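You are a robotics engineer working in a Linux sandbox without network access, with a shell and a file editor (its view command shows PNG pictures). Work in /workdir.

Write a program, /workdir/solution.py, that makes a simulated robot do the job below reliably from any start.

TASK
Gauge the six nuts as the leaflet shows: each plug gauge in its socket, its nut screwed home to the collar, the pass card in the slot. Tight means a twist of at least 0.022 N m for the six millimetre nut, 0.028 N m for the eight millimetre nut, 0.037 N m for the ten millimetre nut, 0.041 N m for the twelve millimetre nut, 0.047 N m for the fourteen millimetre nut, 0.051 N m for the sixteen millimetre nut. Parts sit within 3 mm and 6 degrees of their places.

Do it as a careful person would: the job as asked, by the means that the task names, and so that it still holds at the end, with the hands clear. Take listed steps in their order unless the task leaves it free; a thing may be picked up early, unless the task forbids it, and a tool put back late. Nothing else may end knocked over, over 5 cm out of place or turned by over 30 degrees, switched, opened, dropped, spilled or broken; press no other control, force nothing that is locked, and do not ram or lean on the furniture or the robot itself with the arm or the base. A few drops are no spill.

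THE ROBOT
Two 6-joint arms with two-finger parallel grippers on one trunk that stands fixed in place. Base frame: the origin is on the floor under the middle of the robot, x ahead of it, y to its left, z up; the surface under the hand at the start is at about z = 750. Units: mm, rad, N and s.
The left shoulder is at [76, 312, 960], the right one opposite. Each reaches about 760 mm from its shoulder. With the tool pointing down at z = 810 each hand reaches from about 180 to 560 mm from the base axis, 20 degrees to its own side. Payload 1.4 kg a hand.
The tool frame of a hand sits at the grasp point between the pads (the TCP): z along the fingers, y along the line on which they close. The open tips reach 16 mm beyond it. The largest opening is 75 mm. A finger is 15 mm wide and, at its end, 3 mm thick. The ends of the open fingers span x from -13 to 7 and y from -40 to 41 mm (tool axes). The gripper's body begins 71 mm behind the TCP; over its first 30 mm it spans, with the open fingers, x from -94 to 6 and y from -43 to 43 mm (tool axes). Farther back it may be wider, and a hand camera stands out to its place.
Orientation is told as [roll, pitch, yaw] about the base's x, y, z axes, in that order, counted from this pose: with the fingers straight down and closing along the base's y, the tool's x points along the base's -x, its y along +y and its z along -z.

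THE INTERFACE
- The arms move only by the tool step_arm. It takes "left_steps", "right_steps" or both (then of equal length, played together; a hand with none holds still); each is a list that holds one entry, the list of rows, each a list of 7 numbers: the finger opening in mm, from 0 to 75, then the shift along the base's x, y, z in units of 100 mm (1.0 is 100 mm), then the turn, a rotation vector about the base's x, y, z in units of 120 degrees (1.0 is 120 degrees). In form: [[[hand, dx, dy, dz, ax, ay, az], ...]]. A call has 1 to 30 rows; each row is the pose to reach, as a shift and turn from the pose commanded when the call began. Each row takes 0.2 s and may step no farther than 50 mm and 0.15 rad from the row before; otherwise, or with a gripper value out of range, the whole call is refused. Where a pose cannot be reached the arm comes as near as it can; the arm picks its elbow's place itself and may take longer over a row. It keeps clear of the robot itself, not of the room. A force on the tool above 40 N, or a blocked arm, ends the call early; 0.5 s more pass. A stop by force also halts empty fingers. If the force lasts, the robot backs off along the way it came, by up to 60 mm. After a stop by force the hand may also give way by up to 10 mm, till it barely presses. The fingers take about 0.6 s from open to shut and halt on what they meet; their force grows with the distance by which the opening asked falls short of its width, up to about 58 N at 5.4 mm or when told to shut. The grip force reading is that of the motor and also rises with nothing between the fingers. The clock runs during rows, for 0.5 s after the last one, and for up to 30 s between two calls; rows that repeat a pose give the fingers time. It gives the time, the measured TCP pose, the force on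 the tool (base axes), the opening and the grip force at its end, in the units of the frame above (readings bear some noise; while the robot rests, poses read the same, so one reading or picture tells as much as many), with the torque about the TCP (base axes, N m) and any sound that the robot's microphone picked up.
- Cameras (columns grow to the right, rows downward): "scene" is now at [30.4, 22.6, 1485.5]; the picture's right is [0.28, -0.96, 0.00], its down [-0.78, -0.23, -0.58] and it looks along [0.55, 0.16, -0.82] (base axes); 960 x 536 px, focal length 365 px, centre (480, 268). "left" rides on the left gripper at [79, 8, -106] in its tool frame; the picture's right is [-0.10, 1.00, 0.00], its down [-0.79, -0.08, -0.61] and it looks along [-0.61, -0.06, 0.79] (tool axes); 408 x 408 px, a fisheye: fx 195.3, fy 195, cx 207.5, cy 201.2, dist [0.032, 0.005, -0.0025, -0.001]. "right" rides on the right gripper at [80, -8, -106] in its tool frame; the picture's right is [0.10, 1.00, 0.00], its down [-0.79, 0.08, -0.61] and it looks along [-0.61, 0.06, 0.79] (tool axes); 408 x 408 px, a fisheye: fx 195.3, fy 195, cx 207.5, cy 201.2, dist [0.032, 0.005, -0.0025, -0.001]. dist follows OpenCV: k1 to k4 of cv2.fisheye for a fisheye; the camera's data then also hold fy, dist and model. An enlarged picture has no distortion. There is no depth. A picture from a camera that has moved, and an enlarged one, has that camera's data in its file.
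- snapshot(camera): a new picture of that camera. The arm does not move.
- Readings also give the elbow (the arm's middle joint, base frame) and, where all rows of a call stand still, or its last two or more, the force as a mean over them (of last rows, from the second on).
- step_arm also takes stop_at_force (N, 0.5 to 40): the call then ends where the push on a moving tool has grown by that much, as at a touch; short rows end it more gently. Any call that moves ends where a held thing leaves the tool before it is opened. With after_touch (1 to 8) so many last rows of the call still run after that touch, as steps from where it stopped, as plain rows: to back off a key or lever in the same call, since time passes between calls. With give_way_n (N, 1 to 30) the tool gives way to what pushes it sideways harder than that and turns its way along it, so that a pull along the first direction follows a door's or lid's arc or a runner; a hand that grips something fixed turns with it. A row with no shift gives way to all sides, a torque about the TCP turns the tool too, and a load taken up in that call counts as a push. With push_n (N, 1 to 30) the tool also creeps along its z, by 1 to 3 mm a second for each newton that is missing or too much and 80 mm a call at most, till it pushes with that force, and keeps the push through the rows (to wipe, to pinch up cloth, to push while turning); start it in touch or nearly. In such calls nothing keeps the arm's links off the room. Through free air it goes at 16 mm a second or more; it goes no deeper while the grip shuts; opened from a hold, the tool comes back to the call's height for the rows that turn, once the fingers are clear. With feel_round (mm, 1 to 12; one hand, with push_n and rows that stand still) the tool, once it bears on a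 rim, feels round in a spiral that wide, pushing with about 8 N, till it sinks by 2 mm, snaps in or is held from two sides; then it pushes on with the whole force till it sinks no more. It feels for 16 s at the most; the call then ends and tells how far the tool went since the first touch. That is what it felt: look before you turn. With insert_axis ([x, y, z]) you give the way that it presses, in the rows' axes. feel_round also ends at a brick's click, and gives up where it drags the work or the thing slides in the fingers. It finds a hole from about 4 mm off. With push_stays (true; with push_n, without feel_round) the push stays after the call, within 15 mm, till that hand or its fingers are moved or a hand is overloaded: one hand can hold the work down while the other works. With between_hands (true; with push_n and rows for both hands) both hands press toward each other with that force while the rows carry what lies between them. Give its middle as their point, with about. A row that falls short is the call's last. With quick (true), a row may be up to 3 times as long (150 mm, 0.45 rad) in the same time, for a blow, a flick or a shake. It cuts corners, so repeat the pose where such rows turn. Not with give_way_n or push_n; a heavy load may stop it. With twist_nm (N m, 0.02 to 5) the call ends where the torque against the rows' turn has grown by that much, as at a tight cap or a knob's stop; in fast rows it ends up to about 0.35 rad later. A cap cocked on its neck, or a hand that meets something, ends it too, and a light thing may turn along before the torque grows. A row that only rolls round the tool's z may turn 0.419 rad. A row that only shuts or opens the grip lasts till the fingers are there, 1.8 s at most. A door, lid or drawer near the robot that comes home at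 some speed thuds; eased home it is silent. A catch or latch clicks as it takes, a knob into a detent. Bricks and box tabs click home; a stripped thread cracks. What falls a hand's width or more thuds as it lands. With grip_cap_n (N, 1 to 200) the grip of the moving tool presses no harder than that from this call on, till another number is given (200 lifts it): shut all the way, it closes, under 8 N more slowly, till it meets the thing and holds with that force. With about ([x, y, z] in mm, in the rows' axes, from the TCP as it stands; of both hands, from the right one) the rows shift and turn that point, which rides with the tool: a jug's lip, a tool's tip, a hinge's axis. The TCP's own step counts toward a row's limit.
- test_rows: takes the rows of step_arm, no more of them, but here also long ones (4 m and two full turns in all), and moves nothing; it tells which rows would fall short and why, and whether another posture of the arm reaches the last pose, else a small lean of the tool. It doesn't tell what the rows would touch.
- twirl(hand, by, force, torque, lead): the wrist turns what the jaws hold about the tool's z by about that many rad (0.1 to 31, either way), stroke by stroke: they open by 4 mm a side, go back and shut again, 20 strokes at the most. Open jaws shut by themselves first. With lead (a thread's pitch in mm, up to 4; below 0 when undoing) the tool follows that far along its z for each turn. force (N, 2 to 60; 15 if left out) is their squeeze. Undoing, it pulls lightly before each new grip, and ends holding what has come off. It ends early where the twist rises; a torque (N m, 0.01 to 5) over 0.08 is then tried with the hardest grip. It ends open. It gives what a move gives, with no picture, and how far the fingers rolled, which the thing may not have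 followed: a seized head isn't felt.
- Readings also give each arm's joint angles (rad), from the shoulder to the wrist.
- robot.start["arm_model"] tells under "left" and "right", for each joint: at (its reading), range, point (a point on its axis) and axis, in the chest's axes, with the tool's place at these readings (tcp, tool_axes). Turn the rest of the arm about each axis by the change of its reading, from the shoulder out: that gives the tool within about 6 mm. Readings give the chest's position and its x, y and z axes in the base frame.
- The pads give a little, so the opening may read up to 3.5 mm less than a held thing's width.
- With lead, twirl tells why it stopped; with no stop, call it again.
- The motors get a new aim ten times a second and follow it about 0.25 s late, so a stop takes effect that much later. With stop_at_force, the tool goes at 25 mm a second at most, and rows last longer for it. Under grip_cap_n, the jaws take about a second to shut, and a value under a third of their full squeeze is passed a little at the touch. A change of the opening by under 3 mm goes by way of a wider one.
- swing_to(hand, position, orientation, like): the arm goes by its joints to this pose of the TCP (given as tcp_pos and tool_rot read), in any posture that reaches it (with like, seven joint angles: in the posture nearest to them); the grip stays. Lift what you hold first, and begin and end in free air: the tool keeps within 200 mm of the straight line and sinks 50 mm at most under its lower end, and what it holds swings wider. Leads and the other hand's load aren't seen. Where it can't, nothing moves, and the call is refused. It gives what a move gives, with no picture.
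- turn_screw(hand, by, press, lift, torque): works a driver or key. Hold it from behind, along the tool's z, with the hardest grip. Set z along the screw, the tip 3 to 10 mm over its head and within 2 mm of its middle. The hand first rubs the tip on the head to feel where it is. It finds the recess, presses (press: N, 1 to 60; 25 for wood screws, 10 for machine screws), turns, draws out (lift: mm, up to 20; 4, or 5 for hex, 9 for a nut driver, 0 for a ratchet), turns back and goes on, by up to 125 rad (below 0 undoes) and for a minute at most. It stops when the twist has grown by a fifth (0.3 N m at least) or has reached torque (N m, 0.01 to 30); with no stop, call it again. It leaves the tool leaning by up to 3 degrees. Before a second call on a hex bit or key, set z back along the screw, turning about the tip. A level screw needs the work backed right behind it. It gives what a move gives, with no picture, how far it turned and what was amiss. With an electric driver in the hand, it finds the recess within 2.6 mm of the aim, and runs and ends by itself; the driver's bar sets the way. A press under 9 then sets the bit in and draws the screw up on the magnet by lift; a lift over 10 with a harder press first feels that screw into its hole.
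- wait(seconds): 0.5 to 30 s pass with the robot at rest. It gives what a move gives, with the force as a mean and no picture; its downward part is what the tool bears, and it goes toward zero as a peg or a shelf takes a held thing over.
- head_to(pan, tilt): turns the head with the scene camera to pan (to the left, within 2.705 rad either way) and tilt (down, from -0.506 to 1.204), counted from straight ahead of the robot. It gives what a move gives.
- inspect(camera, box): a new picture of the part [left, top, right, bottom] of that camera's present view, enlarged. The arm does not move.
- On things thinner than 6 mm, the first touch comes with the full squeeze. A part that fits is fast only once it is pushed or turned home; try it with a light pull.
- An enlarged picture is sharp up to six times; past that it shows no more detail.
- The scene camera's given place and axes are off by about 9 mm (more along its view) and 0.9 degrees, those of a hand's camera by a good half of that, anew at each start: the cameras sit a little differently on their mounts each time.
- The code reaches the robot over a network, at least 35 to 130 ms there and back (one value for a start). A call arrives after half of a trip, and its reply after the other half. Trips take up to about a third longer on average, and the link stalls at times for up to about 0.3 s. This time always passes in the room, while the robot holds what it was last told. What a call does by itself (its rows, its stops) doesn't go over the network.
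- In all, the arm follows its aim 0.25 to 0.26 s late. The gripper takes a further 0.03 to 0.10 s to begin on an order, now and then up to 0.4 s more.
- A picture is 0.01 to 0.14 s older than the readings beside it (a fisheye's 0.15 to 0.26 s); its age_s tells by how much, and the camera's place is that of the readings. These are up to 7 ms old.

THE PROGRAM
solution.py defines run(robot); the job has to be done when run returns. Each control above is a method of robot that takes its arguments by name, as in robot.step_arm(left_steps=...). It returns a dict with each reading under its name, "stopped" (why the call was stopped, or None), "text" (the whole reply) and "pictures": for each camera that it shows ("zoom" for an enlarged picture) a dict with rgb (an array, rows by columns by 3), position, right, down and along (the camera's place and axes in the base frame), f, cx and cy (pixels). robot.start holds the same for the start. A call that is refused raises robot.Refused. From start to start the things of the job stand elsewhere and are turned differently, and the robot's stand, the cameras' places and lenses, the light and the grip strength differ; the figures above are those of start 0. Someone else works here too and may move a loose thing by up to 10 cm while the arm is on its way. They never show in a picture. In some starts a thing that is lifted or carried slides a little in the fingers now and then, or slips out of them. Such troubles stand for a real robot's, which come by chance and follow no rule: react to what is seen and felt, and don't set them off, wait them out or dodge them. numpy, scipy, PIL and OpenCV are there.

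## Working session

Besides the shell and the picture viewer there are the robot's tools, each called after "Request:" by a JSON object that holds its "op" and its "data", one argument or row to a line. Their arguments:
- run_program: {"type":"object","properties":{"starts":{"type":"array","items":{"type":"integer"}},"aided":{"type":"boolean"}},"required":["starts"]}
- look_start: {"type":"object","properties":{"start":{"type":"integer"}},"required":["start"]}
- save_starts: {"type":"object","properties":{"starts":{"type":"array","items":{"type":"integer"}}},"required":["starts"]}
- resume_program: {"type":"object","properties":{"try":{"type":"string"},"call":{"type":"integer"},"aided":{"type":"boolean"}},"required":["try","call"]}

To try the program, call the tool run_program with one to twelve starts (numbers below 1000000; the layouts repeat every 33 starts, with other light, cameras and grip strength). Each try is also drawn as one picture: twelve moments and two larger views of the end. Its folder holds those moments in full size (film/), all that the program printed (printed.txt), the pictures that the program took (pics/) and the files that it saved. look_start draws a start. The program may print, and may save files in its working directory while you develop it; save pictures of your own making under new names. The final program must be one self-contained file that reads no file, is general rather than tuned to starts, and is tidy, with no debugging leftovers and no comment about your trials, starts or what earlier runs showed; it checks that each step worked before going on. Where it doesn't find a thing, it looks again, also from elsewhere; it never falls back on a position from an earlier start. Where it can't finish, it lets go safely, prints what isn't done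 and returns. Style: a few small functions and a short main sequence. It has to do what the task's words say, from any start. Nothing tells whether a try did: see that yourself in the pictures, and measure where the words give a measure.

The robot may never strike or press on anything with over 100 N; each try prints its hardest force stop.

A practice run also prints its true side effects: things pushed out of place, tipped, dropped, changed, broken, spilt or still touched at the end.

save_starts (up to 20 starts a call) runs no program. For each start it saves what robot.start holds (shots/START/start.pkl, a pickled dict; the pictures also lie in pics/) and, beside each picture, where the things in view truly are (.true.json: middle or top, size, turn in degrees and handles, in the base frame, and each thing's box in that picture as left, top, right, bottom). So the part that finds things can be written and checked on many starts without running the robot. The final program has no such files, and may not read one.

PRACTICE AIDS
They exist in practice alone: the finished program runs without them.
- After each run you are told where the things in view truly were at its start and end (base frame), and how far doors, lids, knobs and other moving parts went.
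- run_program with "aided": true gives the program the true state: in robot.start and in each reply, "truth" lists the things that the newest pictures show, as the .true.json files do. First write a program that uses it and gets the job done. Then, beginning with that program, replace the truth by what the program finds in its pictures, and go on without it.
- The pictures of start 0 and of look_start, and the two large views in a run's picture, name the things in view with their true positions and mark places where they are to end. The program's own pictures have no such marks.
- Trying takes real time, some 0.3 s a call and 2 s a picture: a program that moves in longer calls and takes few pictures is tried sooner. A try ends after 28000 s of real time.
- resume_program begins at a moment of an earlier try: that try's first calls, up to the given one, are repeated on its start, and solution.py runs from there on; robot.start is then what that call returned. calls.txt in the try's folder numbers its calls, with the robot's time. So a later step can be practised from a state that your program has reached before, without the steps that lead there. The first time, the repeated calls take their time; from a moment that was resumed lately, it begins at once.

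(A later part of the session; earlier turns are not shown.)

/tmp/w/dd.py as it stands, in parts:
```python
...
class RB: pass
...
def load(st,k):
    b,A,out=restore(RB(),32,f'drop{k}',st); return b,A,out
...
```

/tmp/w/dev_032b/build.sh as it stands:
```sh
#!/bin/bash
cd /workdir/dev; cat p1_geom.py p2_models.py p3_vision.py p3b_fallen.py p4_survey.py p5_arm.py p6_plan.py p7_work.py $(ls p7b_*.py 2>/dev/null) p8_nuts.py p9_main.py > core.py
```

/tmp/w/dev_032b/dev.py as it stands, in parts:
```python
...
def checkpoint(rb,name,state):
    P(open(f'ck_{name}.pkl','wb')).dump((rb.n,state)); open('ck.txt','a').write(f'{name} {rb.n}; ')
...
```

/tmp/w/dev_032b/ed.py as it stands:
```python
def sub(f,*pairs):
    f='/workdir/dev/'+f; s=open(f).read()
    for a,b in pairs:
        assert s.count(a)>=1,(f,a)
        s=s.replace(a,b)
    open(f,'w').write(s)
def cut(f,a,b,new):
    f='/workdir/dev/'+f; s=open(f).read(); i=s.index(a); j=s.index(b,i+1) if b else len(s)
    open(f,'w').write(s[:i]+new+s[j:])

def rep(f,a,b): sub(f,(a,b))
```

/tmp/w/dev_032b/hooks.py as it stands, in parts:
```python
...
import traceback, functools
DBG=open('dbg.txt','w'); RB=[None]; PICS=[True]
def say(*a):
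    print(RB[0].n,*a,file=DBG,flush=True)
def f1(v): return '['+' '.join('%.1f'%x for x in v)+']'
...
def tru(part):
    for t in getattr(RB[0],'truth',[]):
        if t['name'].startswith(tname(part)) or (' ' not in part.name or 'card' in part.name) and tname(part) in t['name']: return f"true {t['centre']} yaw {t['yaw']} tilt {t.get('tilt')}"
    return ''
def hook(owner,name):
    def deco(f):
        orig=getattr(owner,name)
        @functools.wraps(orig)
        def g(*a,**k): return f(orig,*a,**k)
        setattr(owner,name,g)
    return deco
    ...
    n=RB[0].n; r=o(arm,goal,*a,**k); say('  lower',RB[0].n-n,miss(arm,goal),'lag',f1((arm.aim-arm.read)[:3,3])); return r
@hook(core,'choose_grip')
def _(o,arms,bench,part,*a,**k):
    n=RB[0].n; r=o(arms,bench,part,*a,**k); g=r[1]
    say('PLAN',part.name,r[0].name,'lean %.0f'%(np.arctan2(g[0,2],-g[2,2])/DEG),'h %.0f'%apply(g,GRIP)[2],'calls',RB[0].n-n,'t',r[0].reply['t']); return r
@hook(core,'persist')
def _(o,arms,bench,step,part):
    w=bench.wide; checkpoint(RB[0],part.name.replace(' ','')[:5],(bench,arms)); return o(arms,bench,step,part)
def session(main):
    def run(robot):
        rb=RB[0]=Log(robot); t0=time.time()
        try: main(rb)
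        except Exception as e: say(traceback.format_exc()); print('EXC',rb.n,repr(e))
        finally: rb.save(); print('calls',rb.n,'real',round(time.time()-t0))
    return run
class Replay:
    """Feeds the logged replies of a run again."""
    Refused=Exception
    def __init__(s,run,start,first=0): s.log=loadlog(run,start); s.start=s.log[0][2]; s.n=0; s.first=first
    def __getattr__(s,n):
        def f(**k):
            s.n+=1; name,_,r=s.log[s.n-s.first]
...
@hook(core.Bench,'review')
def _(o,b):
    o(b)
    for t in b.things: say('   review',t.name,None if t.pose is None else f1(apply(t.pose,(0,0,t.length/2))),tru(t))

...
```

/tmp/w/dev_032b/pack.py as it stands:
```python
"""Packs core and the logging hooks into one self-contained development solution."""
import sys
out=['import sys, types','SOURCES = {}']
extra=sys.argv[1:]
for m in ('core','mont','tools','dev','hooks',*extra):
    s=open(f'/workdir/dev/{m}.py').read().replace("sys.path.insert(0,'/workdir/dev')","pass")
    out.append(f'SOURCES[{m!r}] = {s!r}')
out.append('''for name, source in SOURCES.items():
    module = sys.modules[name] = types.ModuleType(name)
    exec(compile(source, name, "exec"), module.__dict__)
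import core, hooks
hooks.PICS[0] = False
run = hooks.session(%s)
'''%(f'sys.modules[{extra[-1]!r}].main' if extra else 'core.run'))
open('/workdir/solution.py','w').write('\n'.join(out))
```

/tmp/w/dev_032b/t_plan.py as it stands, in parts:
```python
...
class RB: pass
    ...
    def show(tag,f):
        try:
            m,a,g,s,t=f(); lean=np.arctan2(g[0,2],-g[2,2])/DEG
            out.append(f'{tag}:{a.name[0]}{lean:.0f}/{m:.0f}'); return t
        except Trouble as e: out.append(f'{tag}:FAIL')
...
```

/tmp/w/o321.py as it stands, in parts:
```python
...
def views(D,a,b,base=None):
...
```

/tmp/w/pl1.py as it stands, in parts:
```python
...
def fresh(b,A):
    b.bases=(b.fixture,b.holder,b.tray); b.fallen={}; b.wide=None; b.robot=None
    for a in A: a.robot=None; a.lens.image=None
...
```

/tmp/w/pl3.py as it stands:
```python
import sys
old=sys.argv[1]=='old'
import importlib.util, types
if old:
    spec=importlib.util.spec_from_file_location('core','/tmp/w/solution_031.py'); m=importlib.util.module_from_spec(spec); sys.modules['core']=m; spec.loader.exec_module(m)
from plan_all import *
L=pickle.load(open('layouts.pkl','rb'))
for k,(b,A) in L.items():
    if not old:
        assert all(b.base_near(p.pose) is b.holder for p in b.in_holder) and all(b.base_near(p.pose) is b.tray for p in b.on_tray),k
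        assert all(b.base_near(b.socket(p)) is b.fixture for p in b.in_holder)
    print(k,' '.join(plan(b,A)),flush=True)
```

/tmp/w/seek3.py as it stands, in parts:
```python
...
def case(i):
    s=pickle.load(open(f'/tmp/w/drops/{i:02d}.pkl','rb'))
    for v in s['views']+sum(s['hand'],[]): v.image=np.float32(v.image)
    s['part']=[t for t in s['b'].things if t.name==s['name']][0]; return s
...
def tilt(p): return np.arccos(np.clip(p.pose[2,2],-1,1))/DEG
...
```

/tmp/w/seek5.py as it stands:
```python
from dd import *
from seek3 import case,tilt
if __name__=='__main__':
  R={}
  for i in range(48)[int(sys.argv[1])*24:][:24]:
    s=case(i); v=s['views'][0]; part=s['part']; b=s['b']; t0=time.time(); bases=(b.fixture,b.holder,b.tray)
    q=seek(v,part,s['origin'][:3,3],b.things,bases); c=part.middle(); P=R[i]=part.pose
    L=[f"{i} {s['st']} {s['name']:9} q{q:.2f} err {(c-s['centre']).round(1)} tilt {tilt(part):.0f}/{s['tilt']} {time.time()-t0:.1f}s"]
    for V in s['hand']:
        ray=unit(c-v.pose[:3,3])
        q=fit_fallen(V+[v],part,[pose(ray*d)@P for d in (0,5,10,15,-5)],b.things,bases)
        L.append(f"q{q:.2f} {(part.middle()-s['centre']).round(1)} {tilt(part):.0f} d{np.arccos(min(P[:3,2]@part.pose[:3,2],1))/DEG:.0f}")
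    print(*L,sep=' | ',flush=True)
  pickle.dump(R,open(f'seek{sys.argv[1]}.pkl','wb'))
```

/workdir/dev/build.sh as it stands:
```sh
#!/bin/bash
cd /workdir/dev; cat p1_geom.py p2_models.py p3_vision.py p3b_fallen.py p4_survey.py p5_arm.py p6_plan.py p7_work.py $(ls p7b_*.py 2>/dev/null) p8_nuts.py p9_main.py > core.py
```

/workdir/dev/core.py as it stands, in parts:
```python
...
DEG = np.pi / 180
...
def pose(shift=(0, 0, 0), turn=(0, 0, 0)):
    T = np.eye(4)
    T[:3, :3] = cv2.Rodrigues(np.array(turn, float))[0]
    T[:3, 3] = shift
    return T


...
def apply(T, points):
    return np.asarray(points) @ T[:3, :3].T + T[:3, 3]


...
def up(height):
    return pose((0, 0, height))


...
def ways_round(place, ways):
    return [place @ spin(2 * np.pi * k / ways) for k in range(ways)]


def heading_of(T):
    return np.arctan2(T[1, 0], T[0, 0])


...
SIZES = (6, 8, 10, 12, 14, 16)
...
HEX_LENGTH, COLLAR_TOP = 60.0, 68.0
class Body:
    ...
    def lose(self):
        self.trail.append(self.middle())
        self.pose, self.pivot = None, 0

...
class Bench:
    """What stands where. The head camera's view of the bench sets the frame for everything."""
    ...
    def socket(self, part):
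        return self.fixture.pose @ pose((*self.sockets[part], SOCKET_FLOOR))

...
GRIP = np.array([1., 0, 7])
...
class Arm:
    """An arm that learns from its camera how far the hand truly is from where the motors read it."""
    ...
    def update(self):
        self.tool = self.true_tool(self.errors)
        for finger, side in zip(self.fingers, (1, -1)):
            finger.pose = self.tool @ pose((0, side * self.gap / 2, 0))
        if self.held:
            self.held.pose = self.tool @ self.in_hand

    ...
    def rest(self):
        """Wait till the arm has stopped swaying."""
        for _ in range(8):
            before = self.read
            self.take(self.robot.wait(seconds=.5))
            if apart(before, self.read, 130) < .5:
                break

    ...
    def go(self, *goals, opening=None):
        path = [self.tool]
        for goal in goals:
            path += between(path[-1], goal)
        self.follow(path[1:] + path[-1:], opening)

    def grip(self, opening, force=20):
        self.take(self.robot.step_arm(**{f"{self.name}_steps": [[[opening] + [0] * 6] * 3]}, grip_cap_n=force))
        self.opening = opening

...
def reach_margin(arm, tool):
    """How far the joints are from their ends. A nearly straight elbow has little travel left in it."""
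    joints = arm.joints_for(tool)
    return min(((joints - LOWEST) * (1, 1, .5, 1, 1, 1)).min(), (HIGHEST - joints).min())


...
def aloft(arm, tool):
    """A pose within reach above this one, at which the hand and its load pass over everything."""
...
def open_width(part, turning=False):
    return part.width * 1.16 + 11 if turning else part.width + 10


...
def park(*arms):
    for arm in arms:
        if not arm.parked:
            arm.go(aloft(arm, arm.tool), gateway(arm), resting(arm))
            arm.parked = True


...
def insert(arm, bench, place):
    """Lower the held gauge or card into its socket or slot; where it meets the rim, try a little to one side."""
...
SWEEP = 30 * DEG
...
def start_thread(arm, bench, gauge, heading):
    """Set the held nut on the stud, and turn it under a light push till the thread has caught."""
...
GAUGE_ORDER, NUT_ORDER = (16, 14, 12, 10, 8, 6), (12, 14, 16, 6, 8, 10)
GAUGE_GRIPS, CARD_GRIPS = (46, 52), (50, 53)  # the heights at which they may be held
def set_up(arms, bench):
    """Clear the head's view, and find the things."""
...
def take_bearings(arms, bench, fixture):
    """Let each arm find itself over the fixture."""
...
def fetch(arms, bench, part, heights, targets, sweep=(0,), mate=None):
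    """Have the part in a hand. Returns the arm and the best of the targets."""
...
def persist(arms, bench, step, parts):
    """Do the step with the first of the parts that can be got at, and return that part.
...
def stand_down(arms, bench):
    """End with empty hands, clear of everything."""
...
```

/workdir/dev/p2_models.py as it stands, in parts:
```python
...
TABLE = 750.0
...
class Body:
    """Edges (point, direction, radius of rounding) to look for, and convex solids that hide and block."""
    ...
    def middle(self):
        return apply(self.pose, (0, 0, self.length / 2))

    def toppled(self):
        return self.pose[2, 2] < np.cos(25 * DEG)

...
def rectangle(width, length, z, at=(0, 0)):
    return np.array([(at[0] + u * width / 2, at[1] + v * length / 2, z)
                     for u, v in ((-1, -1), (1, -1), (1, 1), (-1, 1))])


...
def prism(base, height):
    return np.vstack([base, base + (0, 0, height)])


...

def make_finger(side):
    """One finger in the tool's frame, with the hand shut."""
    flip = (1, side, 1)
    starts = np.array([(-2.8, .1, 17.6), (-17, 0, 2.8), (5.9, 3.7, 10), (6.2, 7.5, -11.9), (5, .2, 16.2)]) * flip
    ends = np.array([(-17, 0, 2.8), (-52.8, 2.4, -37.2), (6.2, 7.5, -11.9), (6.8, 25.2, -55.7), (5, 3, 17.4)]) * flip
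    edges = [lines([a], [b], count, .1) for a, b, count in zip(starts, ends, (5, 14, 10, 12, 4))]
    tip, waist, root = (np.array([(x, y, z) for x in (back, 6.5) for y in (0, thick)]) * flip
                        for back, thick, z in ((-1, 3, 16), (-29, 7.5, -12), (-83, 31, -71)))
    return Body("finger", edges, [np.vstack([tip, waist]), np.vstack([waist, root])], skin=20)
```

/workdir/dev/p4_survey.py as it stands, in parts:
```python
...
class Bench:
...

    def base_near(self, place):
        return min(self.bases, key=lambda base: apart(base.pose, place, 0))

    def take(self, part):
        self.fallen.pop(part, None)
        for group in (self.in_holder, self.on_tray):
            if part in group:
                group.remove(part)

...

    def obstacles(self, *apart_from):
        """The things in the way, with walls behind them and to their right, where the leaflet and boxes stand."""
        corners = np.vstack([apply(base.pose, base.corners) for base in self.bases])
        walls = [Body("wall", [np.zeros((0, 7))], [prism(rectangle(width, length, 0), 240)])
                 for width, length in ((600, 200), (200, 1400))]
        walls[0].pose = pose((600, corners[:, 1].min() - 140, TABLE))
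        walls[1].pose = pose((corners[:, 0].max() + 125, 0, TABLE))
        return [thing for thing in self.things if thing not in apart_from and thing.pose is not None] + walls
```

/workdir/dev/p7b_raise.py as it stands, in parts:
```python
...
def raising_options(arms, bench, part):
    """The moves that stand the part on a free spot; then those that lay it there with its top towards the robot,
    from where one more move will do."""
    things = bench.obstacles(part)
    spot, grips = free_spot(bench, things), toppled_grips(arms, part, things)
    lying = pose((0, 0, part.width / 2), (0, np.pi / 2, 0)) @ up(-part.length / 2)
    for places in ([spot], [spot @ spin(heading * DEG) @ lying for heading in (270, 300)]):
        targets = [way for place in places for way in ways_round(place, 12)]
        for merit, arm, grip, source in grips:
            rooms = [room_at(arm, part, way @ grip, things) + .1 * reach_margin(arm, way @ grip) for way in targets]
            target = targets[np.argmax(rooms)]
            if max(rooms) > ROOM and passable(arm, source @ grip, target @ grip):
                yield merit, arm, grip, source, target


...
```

View /workdir/start0/pics/000_scene.png

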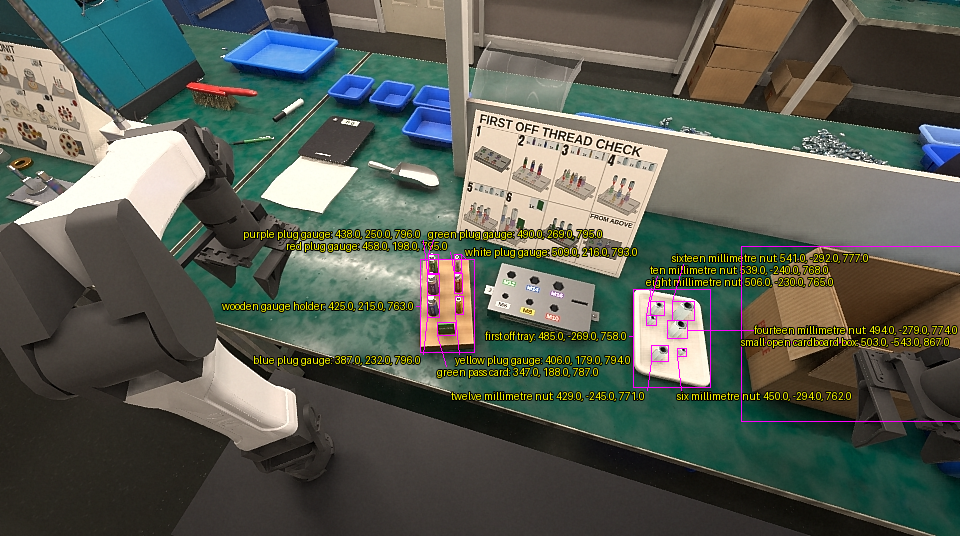

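```bash
cd /workdir/dev; cat > /tmp/w/e42.py <<'EOF'
import sys; sys.path.insert(0,'/workdir/dev')
from ed import *
cut('p4_survey.py','    def obstacles',None,'''    def extent(self):
        return np.vstack([apply(base.pose, base.corners) for base in self.bases])

    def obstacles(self, *apart_from):
        """The things in the way, with a wall to their right, where boxes stand."""
        wall = make_wall(600, 200, pose((600, self.extent()[:, 1].min() - 140, TABLE)))
        return [thing for thing in self.things if thing not in apart_from and thing.pose is not None] + [wall]


''')
cut('p4_survey.py','    def base_near','    def take','''    def base_near(self, place):
        beyond = [np.abs((inv(base.pose) @ place)[:2, 3]) - base.corners[:, :2].max(0) for base in self.bases]
        return self.bases[np.max(beyond, 1).argmin()]

''')
rep('p2_models.py','''def make_finger(side):''','''def make_wall(width, length, place):
    wall = Body("wall", [np.zeros((0, 7))], [prism(rectangle(width, length, 0), 240)])
    wall.pose = place
    return wall


def make_finger(side):''')
rep('p7b_raise.py','''    things = bench.obstacles(part)
''','''    leaflet = make_wall(200, 1400, pose((bench.extent()[:, 0].max() + 120, 0, TABLE), (0, .25, 0)))
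    things = bench.obstacles(part) + [leaflet]
''')
EOF
python3 /tmp/w/e42.py; ./build.sh; cd /tmp/w; cat > pl4.py <<'EOF'
from dd import *
from seek3 import case,tilt
from pl1 import fresh
R={}
for k in (0,1): R.update(pickle.load(open(f'seek{k}.pkl','rb')))
for i in range(48):
    s=case(i); part=s['part']; b=s['b']; A=s['A']; fresh(b,A); t0=time.time()
    part.pose=R[i]; line=f"{i} {s['st']} {s['name']:9} tilt {tilt(part):.0f}/{s['tilt']} err {norm(part.middle()-s['centre']):.0f}"
    for step in range(3):
        if not part.toppled(): break
        o=next(raising_options(A,b,part),None)
        if o is None: line+=' | NONE'; break
        m,a,g,src,t=o; tool=src@g
        line+=f" | {a.name[0]} m{m:.1f} down {-tool[2,2]:.2f} lean {np.arccos(-g[2,2])/DEG:.0f} h{apply(g,GRIP)[2]:.0f} -> {'up' if t[2,2]>.9 else 'lying'} {time.time()-t0:.0f}s"
        part.pose=t
    print(line,flush=True)
EOF
(timeout 550 python3 pl3.py new > pl3_new.txt 2>&1 & timeout 550 python3 pl4.py > pl4.txt 2>&1; wait); diff pl3_old.txt pl3_new.txt; cat pl4.txt
```

```text
10c10
< 9 M16:l36 e0.94 c10 M14:l32 e1.03 c16 M12:l32 e1.13 c16 M10:l28 e1.08 c16 M8g:l24 e1.19 c17 M6g:l28 e1.11 c16 M12:l36 e1.05 c13 M14:r52 e1.10 c13 M16:r44 e1.09 c11 M6n:r52 e1.20 c11 M8n:r40 e1.13 c11 M10:r28 e1.03 c13 pass:r60 e0.95 c14
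---
> 9 M16:l36 e0.94 c10 M14:l32 e1.03 c16 M12:l32 e1.13 c16 M10:l28 e1.08 c16 M8g:l24 e1.19 c17 M6g:l28 e1.11 c16 M12:l36 e1.05 c13 M14:r52 e1.10 c13 M16:r44 e1.08 c12 M6n:r52 e1.20 c11 M8n:r40 e1.13 c11 M10:r28 e1.03 c13 pass:r60 e0.95 c14
15,32c15,19
< 14 M16:l40 e0.96 c11 M14:l36 e1.10 c16 M12:l28 e1.04 c16 M10:l32 e1.07 c16 M8g:l24 e1.07 c17 M6g:l24 e1.32 c17 M12:l52 e0.90 c12 M14:r44 e1.14 c15 M16:r36 e1.02 c15 M6 n:NONE M8n:r28 e1.07 c 6 M10:r24 e1.13 c11 pass:r40 e1.06 c15
< 15 M16:r28 e1.13 c15 M14:r24 e1.07 c13 M12:r36 e1.00 c10 M10:r24 e1.18 c17 M8g:r24 e1.50 c17 M6g:r32 e1.04 c16 M12:r36 e1.10 c14 M14:r32 e1.15 c15 M16:r24 e1.05 c13 M6n:r20 e1.06 c 6 M8n:r20 e1.24 c11 M10:r24 e1.49 c14 pass:r24 e1.14 c13
< 16 M16:r52 e0.93 c11 M14:l44 e1.05 c13 M12:l36 e1.03 c16 M10:l40 e1.00 c12 M8g:l32 e1.03 c16 M6g:l24 e1.01 c17 M12:r36 e0.98 c13 M14:r32 e1.04 c14 M16:r28 e1.09 c13 M6n:r24 e1.02 c11 M8n:r20 e1.14 c11 M10:r24 e1.40 c13 pass:r36 e1.07 c14
< 17 M16:l52 e0.97 c13 M14:l44 e1.02 c13 M12:l40 e1.08 c11 M10:r48 e1.03 c17 M8g:l32 e0.99 c16 M6g:l28 e1.03 c16 M12:r48 e1.07 c14 M14:r44 e1.10 c13 M16:r36 e1.04 c13 M6n:r32 e1.00 c10 M8n:r28 e1.10 c10 M10:r24 e1.12 c14 pass:r44 e0.93 c14
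< 18 M16:l40 e0.95 c11 M14:l36 e1.14 c16 M12:l28 e1.12 c16 M10:l32 e1.02 c16 M8g:l24 e1.07 c17 M6g:l24 e1.36 c17 M12:r32 e1.02 c14 M14:r28 e1.09 c10 M16:r24 e1.15 c13 M6n:r24 e1.18 c11 M8n:l48 e0.92 c10 M10:r24 e1.54 c14 pass:r28 e1.08 c14
< 19 M16:l28 e1.07 c16 M14:l24 e1.18 c16 M12:l24 e1.37 c17 M10:l24 e1.32 c17 M8g:l24 e1.54 c17 M6g:l24 e1.47 c17 M12:r48 e1.07 c14 M14:r40 e1.11 c15 M16:r32 e1.15 c15 M6n:l40 e0.81 c 5 M8n:r40 e1.47 c10 M10:r24 e1.30 c14 pass:r44 e1.01 c10
< 20 M16:l24 e1.21 c17 M14:l24 e1.45 c16 M12:l24 e1.62 c17 M10:l24 e1.53 c17 M8g:r24 e1.09 c17 M6g:l24 e1.90 c17 M12:l28 e1.11 c14 M14:r28 e1.07 c15 M16:r24 e1.22 c13 M6n:r24 e1.01 c 4 M8n:r44 e1.81 c 8 M10:r24 e1.55 c14 pass:r24 e1.14 c12
< 22 M16:l32 e0.98 c15 M14:l28 e1.14 c16 M12:l24 e1.24 c17 M10:l24 e1.07 c17 M8g:l24 e1.37 c17 M6g:l24 e1.59 c17 M12:r44 e1.10 c14 M14:l32 e1.05 c12 M16:r28 e1.04 c11 M6n:r28 e1.00 c10 M8n:r20 e1.05 c11 M10:r24 e1.39 c12 pass:r40 e1.05 c15
< 23 M16:r48 e1.04 c11 M14:l36 e1.02 c16 M12:l28 e1.00 c16 M10:r32 e1.14 c16 M8g:r24 e1.15 c17 M6g:l24 e1.05 c17 M12:r32 e1.11 c14 M14:r24 e1.07 c15 M16:r24 e1.23 c13 M6n:r20 e1.14 c11 M8n:r24 e1.49 c 3 M10:r20 e1.22 c14 pass:r24 e1.21 c12
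< 24 M16:l24 e1.49 c15 M14:l24 e1.67 c16 M12:l24 e1.79 c17 M10:l24 e1.77 c17 M8g:l24 e1.94 c17 M6g:l24 e1.86 c17 M12:l24 e1.08 c14 M14:l28 e1.01 c14 M16:r28 e1.04 c14 M6n:l20 e1.21 c11 M8n:l36 e1.70 c10 M10:l32 e1.02 c13 pass:r48 e1.06 c15
< 25 M16:l24 e1.21 c17 M14:l24 e1.45 c16 M12:l24 e1.62 c17 M10:l24 e1.52 c17 M8g:r28 e1.06 c16 M6g:l24 e1.90 c17 M12:r36 e1.08 c14 M14:r28 e1.09 c13 M16:r24 e1.25 c13 M6n:r24 e1.05 c11 M8n:r20 e1.25 c 9 M10:r24 e1.57 c14 pass:r28 e0.98 c14
< 26 M16:r32 e1.01 c16 M14:l24 e1.30 c16 M12:l24 e1.52 c17 M10:r24 e1.18 c17 M8g:r24 e1.29 c17 M6g:l24 e1.80 c17 M12:r24 e1.08 c14 M14:r24 e1.33 c15 M16:r24 e1.54 c13 M6n:r20 e1.33 c11 M8n:r20 e1.56 c11 M10:r24 e1.81 c14 pass:r24 e1.16 c12
< 27 M16:r36 e1.09 c16 M14:r28 e1.03 c12 M12:l28 e1.03 c16 M10:r24 e1.11 c17 M8g:l28 e1.15 c16 M6g:l24 e1.29 c17 M12:r36 e1.26 c12 M14:r24 e1.11 c15 M16:r24 e1.26 c13 M6n:r20 e1.18 c11 M8n:r40 e1.86 c 6 M10:r28 e1.71 c12 pass:r24 e1.30 c12
< 28 M16:l36 e1.05 c12 M14:l28 e1.03 c16 M12:l24 e1.13 c17 M10:l28 e1.15 c16 M8g:l24 e1.29 c17 M6g:l24 e1.36 c17 M12:r40 e1.07 c12 M14:r32 e1.14 c15 M16:r28 e1.23 c14 M6n:r36 e1.37 c 7 M8n:r20 e1.17 c11 M10:r24 e1.50 c14 pass:r40 e0.98 c15
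< 29 M16:l28 e1.02 c15 M14:l24 e1.13 c16 M12:l24 e1.25 c17 M10:l24 e1.28 c17 M8g:l24 e1.51 c17 M6g:l24 e1.25 c17 M12:l28 e0.98 c14 M14:r40 e1.11 c15 M16:r32 e1.16 c15 M6n:r32 e1.00 c10 M8n:r24 e1.04 c11 M10:r24 e1.30 c12 pass:r56 e0.86 c10
< 30 M16:l44 e0.97 c11 M14:l40 e1.11 c15 M12:l32 e1.03 c16 M10:l36 e1.10 c14 M8g:l28 e1.09 c16 M6g:l32 e1.04 c16 M12:r52 e1.11 c13 M14:r48 e1.25 c11 M16:r36 e1.02 c15 M6n:r36 e1.00 c10 M8n:r28 e1.06 c10 M10:r24 e1.15 c14 pass:NONE giving 10
< 31 M16:l48 e1.08 c11 M14:l40 e1.06 c15 M12:l36 e1.15 c16 M10:r40 e0.98 c12 M8g:r32 e1.14 c16 M6g:l24 e1.15 c17 M12:r48 e0.99 c14 M14:r40 e1.00 c13 M16:r40 e1.15 c12 M6n:r36 e1.02 c10 M8n:r28 e1.07 c 8 M10:r24 e1.15 c14 pass:r36 e1.02 c14
< 32 M16:l24 e1.02 c17 M14:l24 e1.24 c16 M12:l24 e1.38 c17 M10:l24 e1.43 c17 M8g:l24 e1.61 c17 M6g:l24 e1.73 c17 M12:r56 e1.07 c11 M14:r48 e1.11 c14 M16:r40 e1.13 c15 M6n:r52 e1.28 c11 M8n:l36 e0.93 c10 M10:l36 e0.93 c 9 pass:r40 e1.03 c15
---
> Traceback (most recent call last):
>   File "/tmp/w/pl3.py", line 10, in <module>
>     assert all(b.base_near(p.pose) is b.holder for p in b.in_holder) and all(b.base_near(p.pose) is b.tray for p in b.on_tray),k
>            ^^^^^^^^^^^^^^^^^^^^^^^^^^^^^^^^^^^^^^^^^^^^^^^^^^^^^^^^^^^^^^^^^^^^^^^^^^^^^^^^^^^^^^^^^^^^^^^^^^^^^^^^^^^^^^^^^^^
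> AssertionError: 14
0 297 M8 gauge  tilt 162/0 err 6 | NONE
1 297 M14 nut   tilt 0/0 err 0
2 297 M16 gauge tilt 90/90 err 1 | l m11.5 down 1.00 lean 90 h33 -> lying 0s | l m12.2 down 0.77 lean 50 h33 -> up 1s
3 297 M6 nut    tilt 176/0 err 1 | r m13.4 down 1.00 lean 5 h15 -> up 1s
4 298 M12 gauge tilt 90/90 err 1 | r m8.8 down 0.87 lean 60 h15 -> lying 1s | r m9.6 down 0.71 lean 45 h33 -> up 2s
5 298 M10 nut   tilt 0/0 err 1
6 298 M8 gauge  tilt 9/6 err 19
7 298 M12 nut   tilt 0/0 err 0
8 299 M6 gauge  tilt 90/90 err 47 | l m9.1 down 0.71 lean 125 h33 -> lying 0s | l m11.4 down 0.82 lean 55 h33 -> up 1s
9 299 M6 nut    tilt 0/0 err 1
10 299 M8 gauge  tilt 90/90 err 1 | l m5.8 down 0.71 lean 45 h15 -> up 0s
11 299 M16 nut   tilt 90/90 err 1 | NONE
12 300 M8 gauge  tilt 0/0 err 1
13 300 M14 nut   tilt 0/0 err 1
14 300 M6 gauge  tilt 179/90 err 87 | NONE
15 300 M12 nut   tilt 115/66 err 1 | r m15.9 down 0.71 lean 20 h20 -> up 1s
16 302 M12 gauge tilt 89/90 err 0 | l m9.5 down 1.00 lean 85 h15 -> lying 0s | l m12.2 down 0.77 lean 50 h33 -> up 1s
17 302 M10 nut   tilt 0/0 err 0
18 302 M8 gauge  tilt 90/90 err 1 | l m11.1 down 1.00 lean 90 h15 -> lying 0s | l m12.2 down 0.77 lean 50 h33 -> up 1s
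19 302 M12 nut   tilt 90/90 err 3 | r m13.8 down 1.00 lean 90 h31 -> lying 1s | l m9.6 down 0.71 lean 45 h20 -> up 2s
20 303 M8 gauge  tilt 90/90 err 67 | l m10.9 down 0.71 lean 55 h33 -> up 1s
21 303 M16 nut   tilt 90/90 err 0 | r m15.3 down 0.82 lean 55 h41 -> up 0s
22 303 M10 gauge tilt 164/15 err 6 | NONE
23 303 M8 nut    tilt 90/90 err 1 | r m5.7 down 0.82 lean 55 h20 -> up 1s
24 306 M10 gauge tilt 95/95 err 5 | l m8.6 down 0.80 lean 60 h51 -> up 0s
25 306 M8 nut    tilt 90/90 err 1 | r m11.7 down 1.00 lean 90 h13 -> lying 1s | l m9.2 down 0.71 lean 45 h20 -> up 2s
26 306 M14 gauge tilt 0/0 err 1
27 306 M6 nut    tilt 0/0 err 0
28 307 M10 gauge tilt 92/90 err 1 | r m5.8 down 1.00 lean 95 h15 -> lying 1s | r m9.6 down 0.71 lean 45 h33 -> up 1s
29 307 M10 nut   tilt 0/0 err 0
30 307 M14 gauge tilt 90/90 err 1 | r m8.3 down 0.94 lean 70 h15 -> lying 1s | r m9.6 down 0.71 lean 45 h33 -> up 1s
31 307 M14 nut   tilt 0/0 err 0
32 310 M10 gauge tilt 90/90 err 2 | l m11.4 down 0.98 lean 100 h33 -> lying 0s | l m12.2 down 0.77 lean 50 h33 -> up 1s
33 310 M14 nut   tilt 90/90 err 1 | r m7.4 down 0.98 lean 80 h23 -> lying 1s | l m12.2 down 0.77 lean 50 h23 -> up 3s
34 310 M16 gauge tilt 90/90 err 1 | l m5.2 down 0.91 lean 65 h51 -> up 0s
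35 310 M8 nut    tilt 90/90 err 1 | NONE
36 313 M14 gauge tilt 90/90 err 1 | NONE
37 313 M6 nut    tilt 90/90 err 1 | r m10.3 down 1.00 lean 95 h4 -> lying 1s | r m9.2 down 0.71 lean 45 h15 -> up 2s
38 313 M12 gauge tilt 58/73 err 19 | l m18.1 down 0.95 lean 45 h33 -> up 0s
39 313 M14 nut   tilt 90/90 err 0 | r m11.2 down 1.00 lean 90 h23 -> lying 1s | r m9.6 down 0.71 lean 45 h23 -> up 2s
40 314 M10 gauge tilt 90/90 err 8 | l m4.4 down 1.00 lean 95 h15 -> lying 0s | l m10.7 down 0.77 lean 50 h33 -> up 1s
41 314 M8 nut    tilt 0/0 err 0
42 314 M12 gauge tilt 89/90 err 1 | l m5.7 down 0.78 lean 50 h51 -> up 0s
43 314 M12 nut   tilt 0/0 err 0
44 329 M10 gauge tilt 90/90 err 1 | l m11.1 down 1.00 lean 90 h33 -> lying 0s | l m12.2 down 0.77 lean 50 h33 -> up 1s
45 329 M12 nut   tilt 0/0 err 1
46 329 M16 gauge tilt 89/90 err 2 | l m10.7 down 1.00 lean 90 h15 -> lying 0s | l m12.2 down 0.77 lean 50 h33 -> up 1s
47 329 M14 nut   tilt 90/90 err 1 | r m11.6 down 1.00 lean 90 h23 -> lying 1s | l m9.6 down 0.71 lean 45 h23 -> up 2s
```

```bash
cd /workdir/dev; cat > /tmp/w/e43.py <<'EOF'
import sys; sys.path.insert(0,'/workdir/dev')
from ed import *
cut('hooks.py',"@hook(core,'choose_grip')","def session",'''@hook(core,'choose_grip')
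def _(o,arms,part,*a,**k):
    n=RB[0].n; r=o(arms,part,*a,**k); g=r[1]
    say('PLAN',part.name,r[0].name,'lean %.0f'%(np.arccos(-g[2,2])/DEG),'h %.0f'%apply(g,GRIP)[2],'calls',RB[0].n-n,'t',r[0].reply['t'],'target up %.1f'%r[2][2,2],'down %.2f'%-(part.pose@g)[2,2]); return r
@hook(core,'persist')
def _(o,arms,bench,step,parts):
    checkpoint(RB[0],parts[0].name.replace(' ','')[:5],(bench,arms)); return o(arms,bench,step,parts)
def where(part): return None if part.pose is None else f1(part.middle())+' tilt %.0f'%(np.arccos(np.clip(part.pose[2,2],-1,1))/DEG)
@hook(core,'seek')
def _(o,view,part,near,*a):
    t0=time.process_time(); q=o(view,part,near,*a); say('  SEEK',part.name,f1(near),'q%.2f'%q,where(part),tru(part),'%.0fs'%(time.process_time()-t0))
    show(RB[0],view,[part],a[0],'seek'); return q
@hook(core,'refit_fallen')
def _(o,views,head,part,others,bases):
    before=part.pose; q=o(views,head,part,others,bases); say('    REFIT_FALLEN',part.name,'q%.2f'%q,f1(vec(inv(before)@part.pose)),where(part),tru(part))
    show(RB[0],views[1],[part],others,'fal'); return q
@hook(core,'put_down')
def _(o,arm,bench,place,*a):
    part=arm.held; o(arm,bench,place,*a); say('PUT_DOWN',part.name,'wanted',f1(apply(place,(0,0,part.length/2))),where(part),tru(part))
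''')
rep('hooks.py','''def _(o,b):
    o(b)
    for t in b.things: say('   review',t.name,None if t.pose is None else f1(apply(t.pose,(0,0,t.length/2))),tru(t))''','''def _(o,b,held):
    o(b,held); checkpoint(RB[0],'review%d'%RB[0].n,(b,ARMS)) if ARMS else 0
    for t in b.things: say('   review',t.name,'FALLEN' if t in b.fallen else '',where(t),tru(t))''')
rep('hooks.py',"PICS=[True]","PICS=[True]; ARMS=[]")
rep('hooks.py',"    checkpoint(RB[0],parts[0].name","    ARMS[:]=arms; checkpoint(RB[0],parts[0].name")
EOF
python3 /tmp/w/e43.py; cat > h_rec.py <<'EOF'
"""Practice harness: lets a gauge and its nut fall, and has the program recover them."""
import hooks
from hooks import *
def let_fall(arms,bench,part,R):
    if part in bench.holes: arm,_=fetch(arms,bench,part,GAUGE_GRIPS,[part.pose]+ways_round(bench.socket(part),6))
    else:
        h=max(.6*part.length,15); arm,_=fetch(arms,bench,part,(h,h+3,h+6),ways_round(part.pose,6))
    high=up(-R.uniform(0,40))@aloft(arm,arm.tool)
    for _ in range(30):
        a=R.uniform(0,7); size=R.uniform(.1,.3) if part in bench.holes else R.uniform(.3,.6)
        top=pose(high[:3,3]+np.r_[R.normal(size=2)*5,0],size*np.r_[np.cos(a),np.sin(a),0])@pose(-high[:3,3])@high
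        if reach_margin(arm,top)>.08: break
    arm.go(top); arm.grip(open_width(part)); arm.rest()
    part.lose(); arm.held=None
    park(arm)
def start_only(arms,bench,nut):
    gauge,sweep=bench.gauges[nut.size],(-SWEEP,0,SWEEP)
    height,targets=max(.6*nut.length,15),ways_round(gauge.pose@up(COLLAR_TOP),24)
    if nut not in bench.fitted:
        arm,target=fetch(arms,bench,nut,(height,height+3,height+6),targets,sweep,gauge)
        start_thread(arm,bench,gauge,heading_of(target))
def main(rb):
    R=np.random.default_rng(int(abs(rb.start['left_tcp_pos'][0]*100+rb.start['right_tcp_pos'][1]*1000))+SEED)
    bench,arms=Bench(rb),[Arm(rb,'left'),Arm(rb,'right')]
    set_up(arms,bench); take_bearings(arms,bench,bench.fixture)
    size=int(R.choice(SIZES)); gauge,nut=bench.gauges[size],bench.nuts[size]
    parts=[gauge]+[bench.gauges[s] for s in GAUGE_ORDER if s!=size]
    for part,step,parts in ((gauge,seat_gauge,parts),(nut,start_only,[nut])):
        try:
            let_fall(arms,bench,part,R); print(rb.n,'dropped',part.name)
            while part in parts:
                done=core.persist(arms,bench,step,parts); parts.remove(done); print(rb.n,'done',done.name)
        except Trouble as e:
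            print(rb.n,'STOP',e); break
    stand_down(arms,bench)
SEED=1
EOF
./build.sh; python3 pack.py h_rec; cd /tmp/w; sed -i 's/    if not old:/    if not old and k!=14:/' pl3.py;  (timeout 550 python3 pl3.py new > pl3_new.txt 2>&1 & sed -i 's/range(48)\[int(sys.argv\[1\])\*24:\]\[:24\]/range(48)[int(sys.argv[1])*24:][:24]/' seek5.py; timeout 550 python3 seek5.py 0 > s0.txt 2>&1; wait); diff pl3_old.txt pl3_new.txt | cut -c1-220; cat s0.txt
```

```text
10c10
< 9 M16:l36 e0.94 c10 M14:l32 e1.03 c16 M12:l32 e1.13 c16 M10:l28 e1.08 c16 M8g:l24 e1.19 c17 M6g:l28 e1.11 c16 M12:l36 e1.05 c13 M14:r52 e1.10 c13 M16:r44 e1.09 c11 M6n:r52 e1.20 c11 M8n:r40 e1.13 c11 M10:r28 e1.03 c13 
---
> 9 M16:l36 e0.94 c10 M14:l32 e1.03 c16 M12:l32 e1.13 c16 M10:l28 e1.08 c16 M8g:l24 e1.19 c17 M6g:l28 e1.11 c16 M12:l36 e1.05 c13 M14:r52 e1.10 c13 M16:r44 e1.08 c12 M6n:r52 e1.20 c11 M8n:r40 e1.13 c11 M10:r28 e1.03 c13 
30c30
< 30 M16:l44 e0.97 c11 M14:l40 e1.11 c15 M12:l32 e1.03 c16 M10:l36 e1.10 c14 M8g:l28 e1.09 c16 M6g:l32 e1.04 c16 M12:r52 e1.11 c13 M14:r48 e1.25 c11 M16:r36 e1.02 c15 M6n:r36 e1.00 c10 M8n:r28 e1.06 c10 M10:r24 e1.15 c14
---
> 30 M16:l44 e0.97 c11 M14:l40 e1.11 c15 M12:l32 e1.03 c16 M10:l36 e1.10 c14 M8g:l28 e1.09 c16 M6g:l32 e1.04 c16 M12:r52 e1.10 c 5 M14:r48 e1.25 c11 M16:r36 e1.02 c15 M6n:r36 e1.00 c10 M8n:r28 e1.06 c10 M10:r24 e1.15 c14
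0 297 M8 gauge  q0.79 err [-2.  -0.8 18.6] tilt 22/0 2.7s | q0.46 [ 7.2 -5.1 -3.3] 0 d22 | q0.52 [-0.3  0.1 18.6] 0 d22
1 297 M14 nut   q0.87 err [0.2 0.2 0. ] tilt 0/0 2.1s | q0.77 [0.4 0.  0. ] 0 d0
2 297 M16 gauge q0.91 err [ 0.  -0.5  1. ] tilt 91/90 2.6s | q0.87 [ 0.6 -0.4  0.5] 90 d1 | q0.88 [-0.2 -0.6  0.5] 90 d1
3 297 M6 nut    q0.84 err [-0.4  0.2  0.1] tilt 2/0 1.8s | q0.68 [-0.5  0.1  0. ] 0 d2 | q0.64 [-0.3  0.   0. ] 0 d2
4 298 M12 gauge q0.87 err [-0.4  0.2  0.5] tilt 90/90 2.7s | q0.87 [-0.3  0.2  0.5] 90 d0
5 298 M10 nut   q0.82 err [-0.1 -1.   0. ] tilt 0/0 1.9s | q0.83 [-0.2 -0.6  0. ] 0 d0 | q0.76 [-0.3 -0.7  0. ] 0 d0
6 298 M8 gauge  q0.66 err [-1.6  0.8  9.5] tilt 12/6 2.4s | q0.74 [-0.5  0.7  0.4] 6 d6 | q0.56 [-2.6  2.4 -5.7] 0 d12
7 298 M12 nut   q0.86 err [ 0.2 -0.4  0. ] tilt 0/0 1.8s | q0.83 [ 0.2 -0.5  0. ] 0 d0 | q0.78 [-0.2 -0.4  0. ] 0 d0
8 299 M6 gauge  q0.66 err [  1.1 -46.9  -5. ] tilt 90/90 2.5s
9 299 M6 nut    q0.90 err [-0.1  0.3  0.5] tilt 0/0 1.8s | q0.73 [-0.3  0.3  0.9] 0 d0 | q0.71 [ 0.1 -0.   0.1] 1 d1
10 299 M8 gauge  q0.93 err [0.3 0.3 0.5] tilt 90/90 2.5s | q0.86 [0.4 0.4 0.5] 90 d0 | q0.84 [0.1 0.3 0.5] 90 d0
11 299 M16 nut   q0.88 err [-0.1  0.6  0. ] tilt 90/90 2.0s | q0.87 [-0.1  0.5  0. ] 90 d0 | q0.92 [-0.   0.4  0. ] 90 d0
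12 300 M8 gauge  q0.96 err [0.2 0.7 0.1] tilt 0/0 2.6s | q0.87 [-0.2  0.5  0.1] 0 d0 | q0.84 [-0.1  0.6  0.1] 0 d0
13 300 M14 nut   q0.94 err [-0.3 -0.5  0. ] tilt 0/0 2.1s | q0.88 [-0.3 -0.4  0. ] 0 d0 | q0.81 [-0.3 -0.4  0. ] 0 d0
14 300 M6 gauge  q0.67 err [-89.5  -1.5  32.5] tilt 0/90 2.4s | q0.57 [-87.7  -0.9  32.5] 0 d0
15 300 M12 nut   q0.91 err [-0.1  0.2  0.9] tilt 65/66 1.9s | q0.83 [-0.5  0.6  1.2] 66 d1 | q0.81 [0.1 0.2 0.5] 67 d2
16 302 M12 gauge q0.91 err [-0.1  0.1  0.3] tilt 89/90 2.7s | q0.90 [-0.1  0.2  0.5] 90 d1
17 302 M10 nut   q0.89 err [0.3 0.  0. ] tilt 0/0 2.0s
18 302 M8 gauge  q0.88 err [-0.1  0.4  0.5] tilt 90/90 2.5s | q0.87 [-0.2  0.4  0.5] 90 d0 | q0.84 [-0.3  0.4  0.5] 90 d0
19 302 M12 nut   q0.94 err [-1.9  1.7  2.7] tilt 90/90 1.8s | q0.87 [-0.5  0.6  0.3] 90 d0 | q0.85 [-0.5  0.7  0.5] 90 d180
20 303 M8 gauge  q0.61 err [-59.4  36.8  -6. ] tilt 90/90 2.7s | q0.49 [-60.6  36.3  -3.5] 89 d1 | q0.51 [-60.1  36.3  -5. ] 89 d1
21 303 M16 nut   q0.98 err [-0.  -0.3  0. ] tilt 90/90 2.1s
22 303 M10 gauge q0.77 err [-2.7  0.5  3.6] tilt 16/15 2.5s
23 303 M8 nut    q0.90 err [-0.1 -1.3 -0.5] tilt 90/90 1.8s | q0.87 [-0.3 -1.1 -0.5] 90 d0
```

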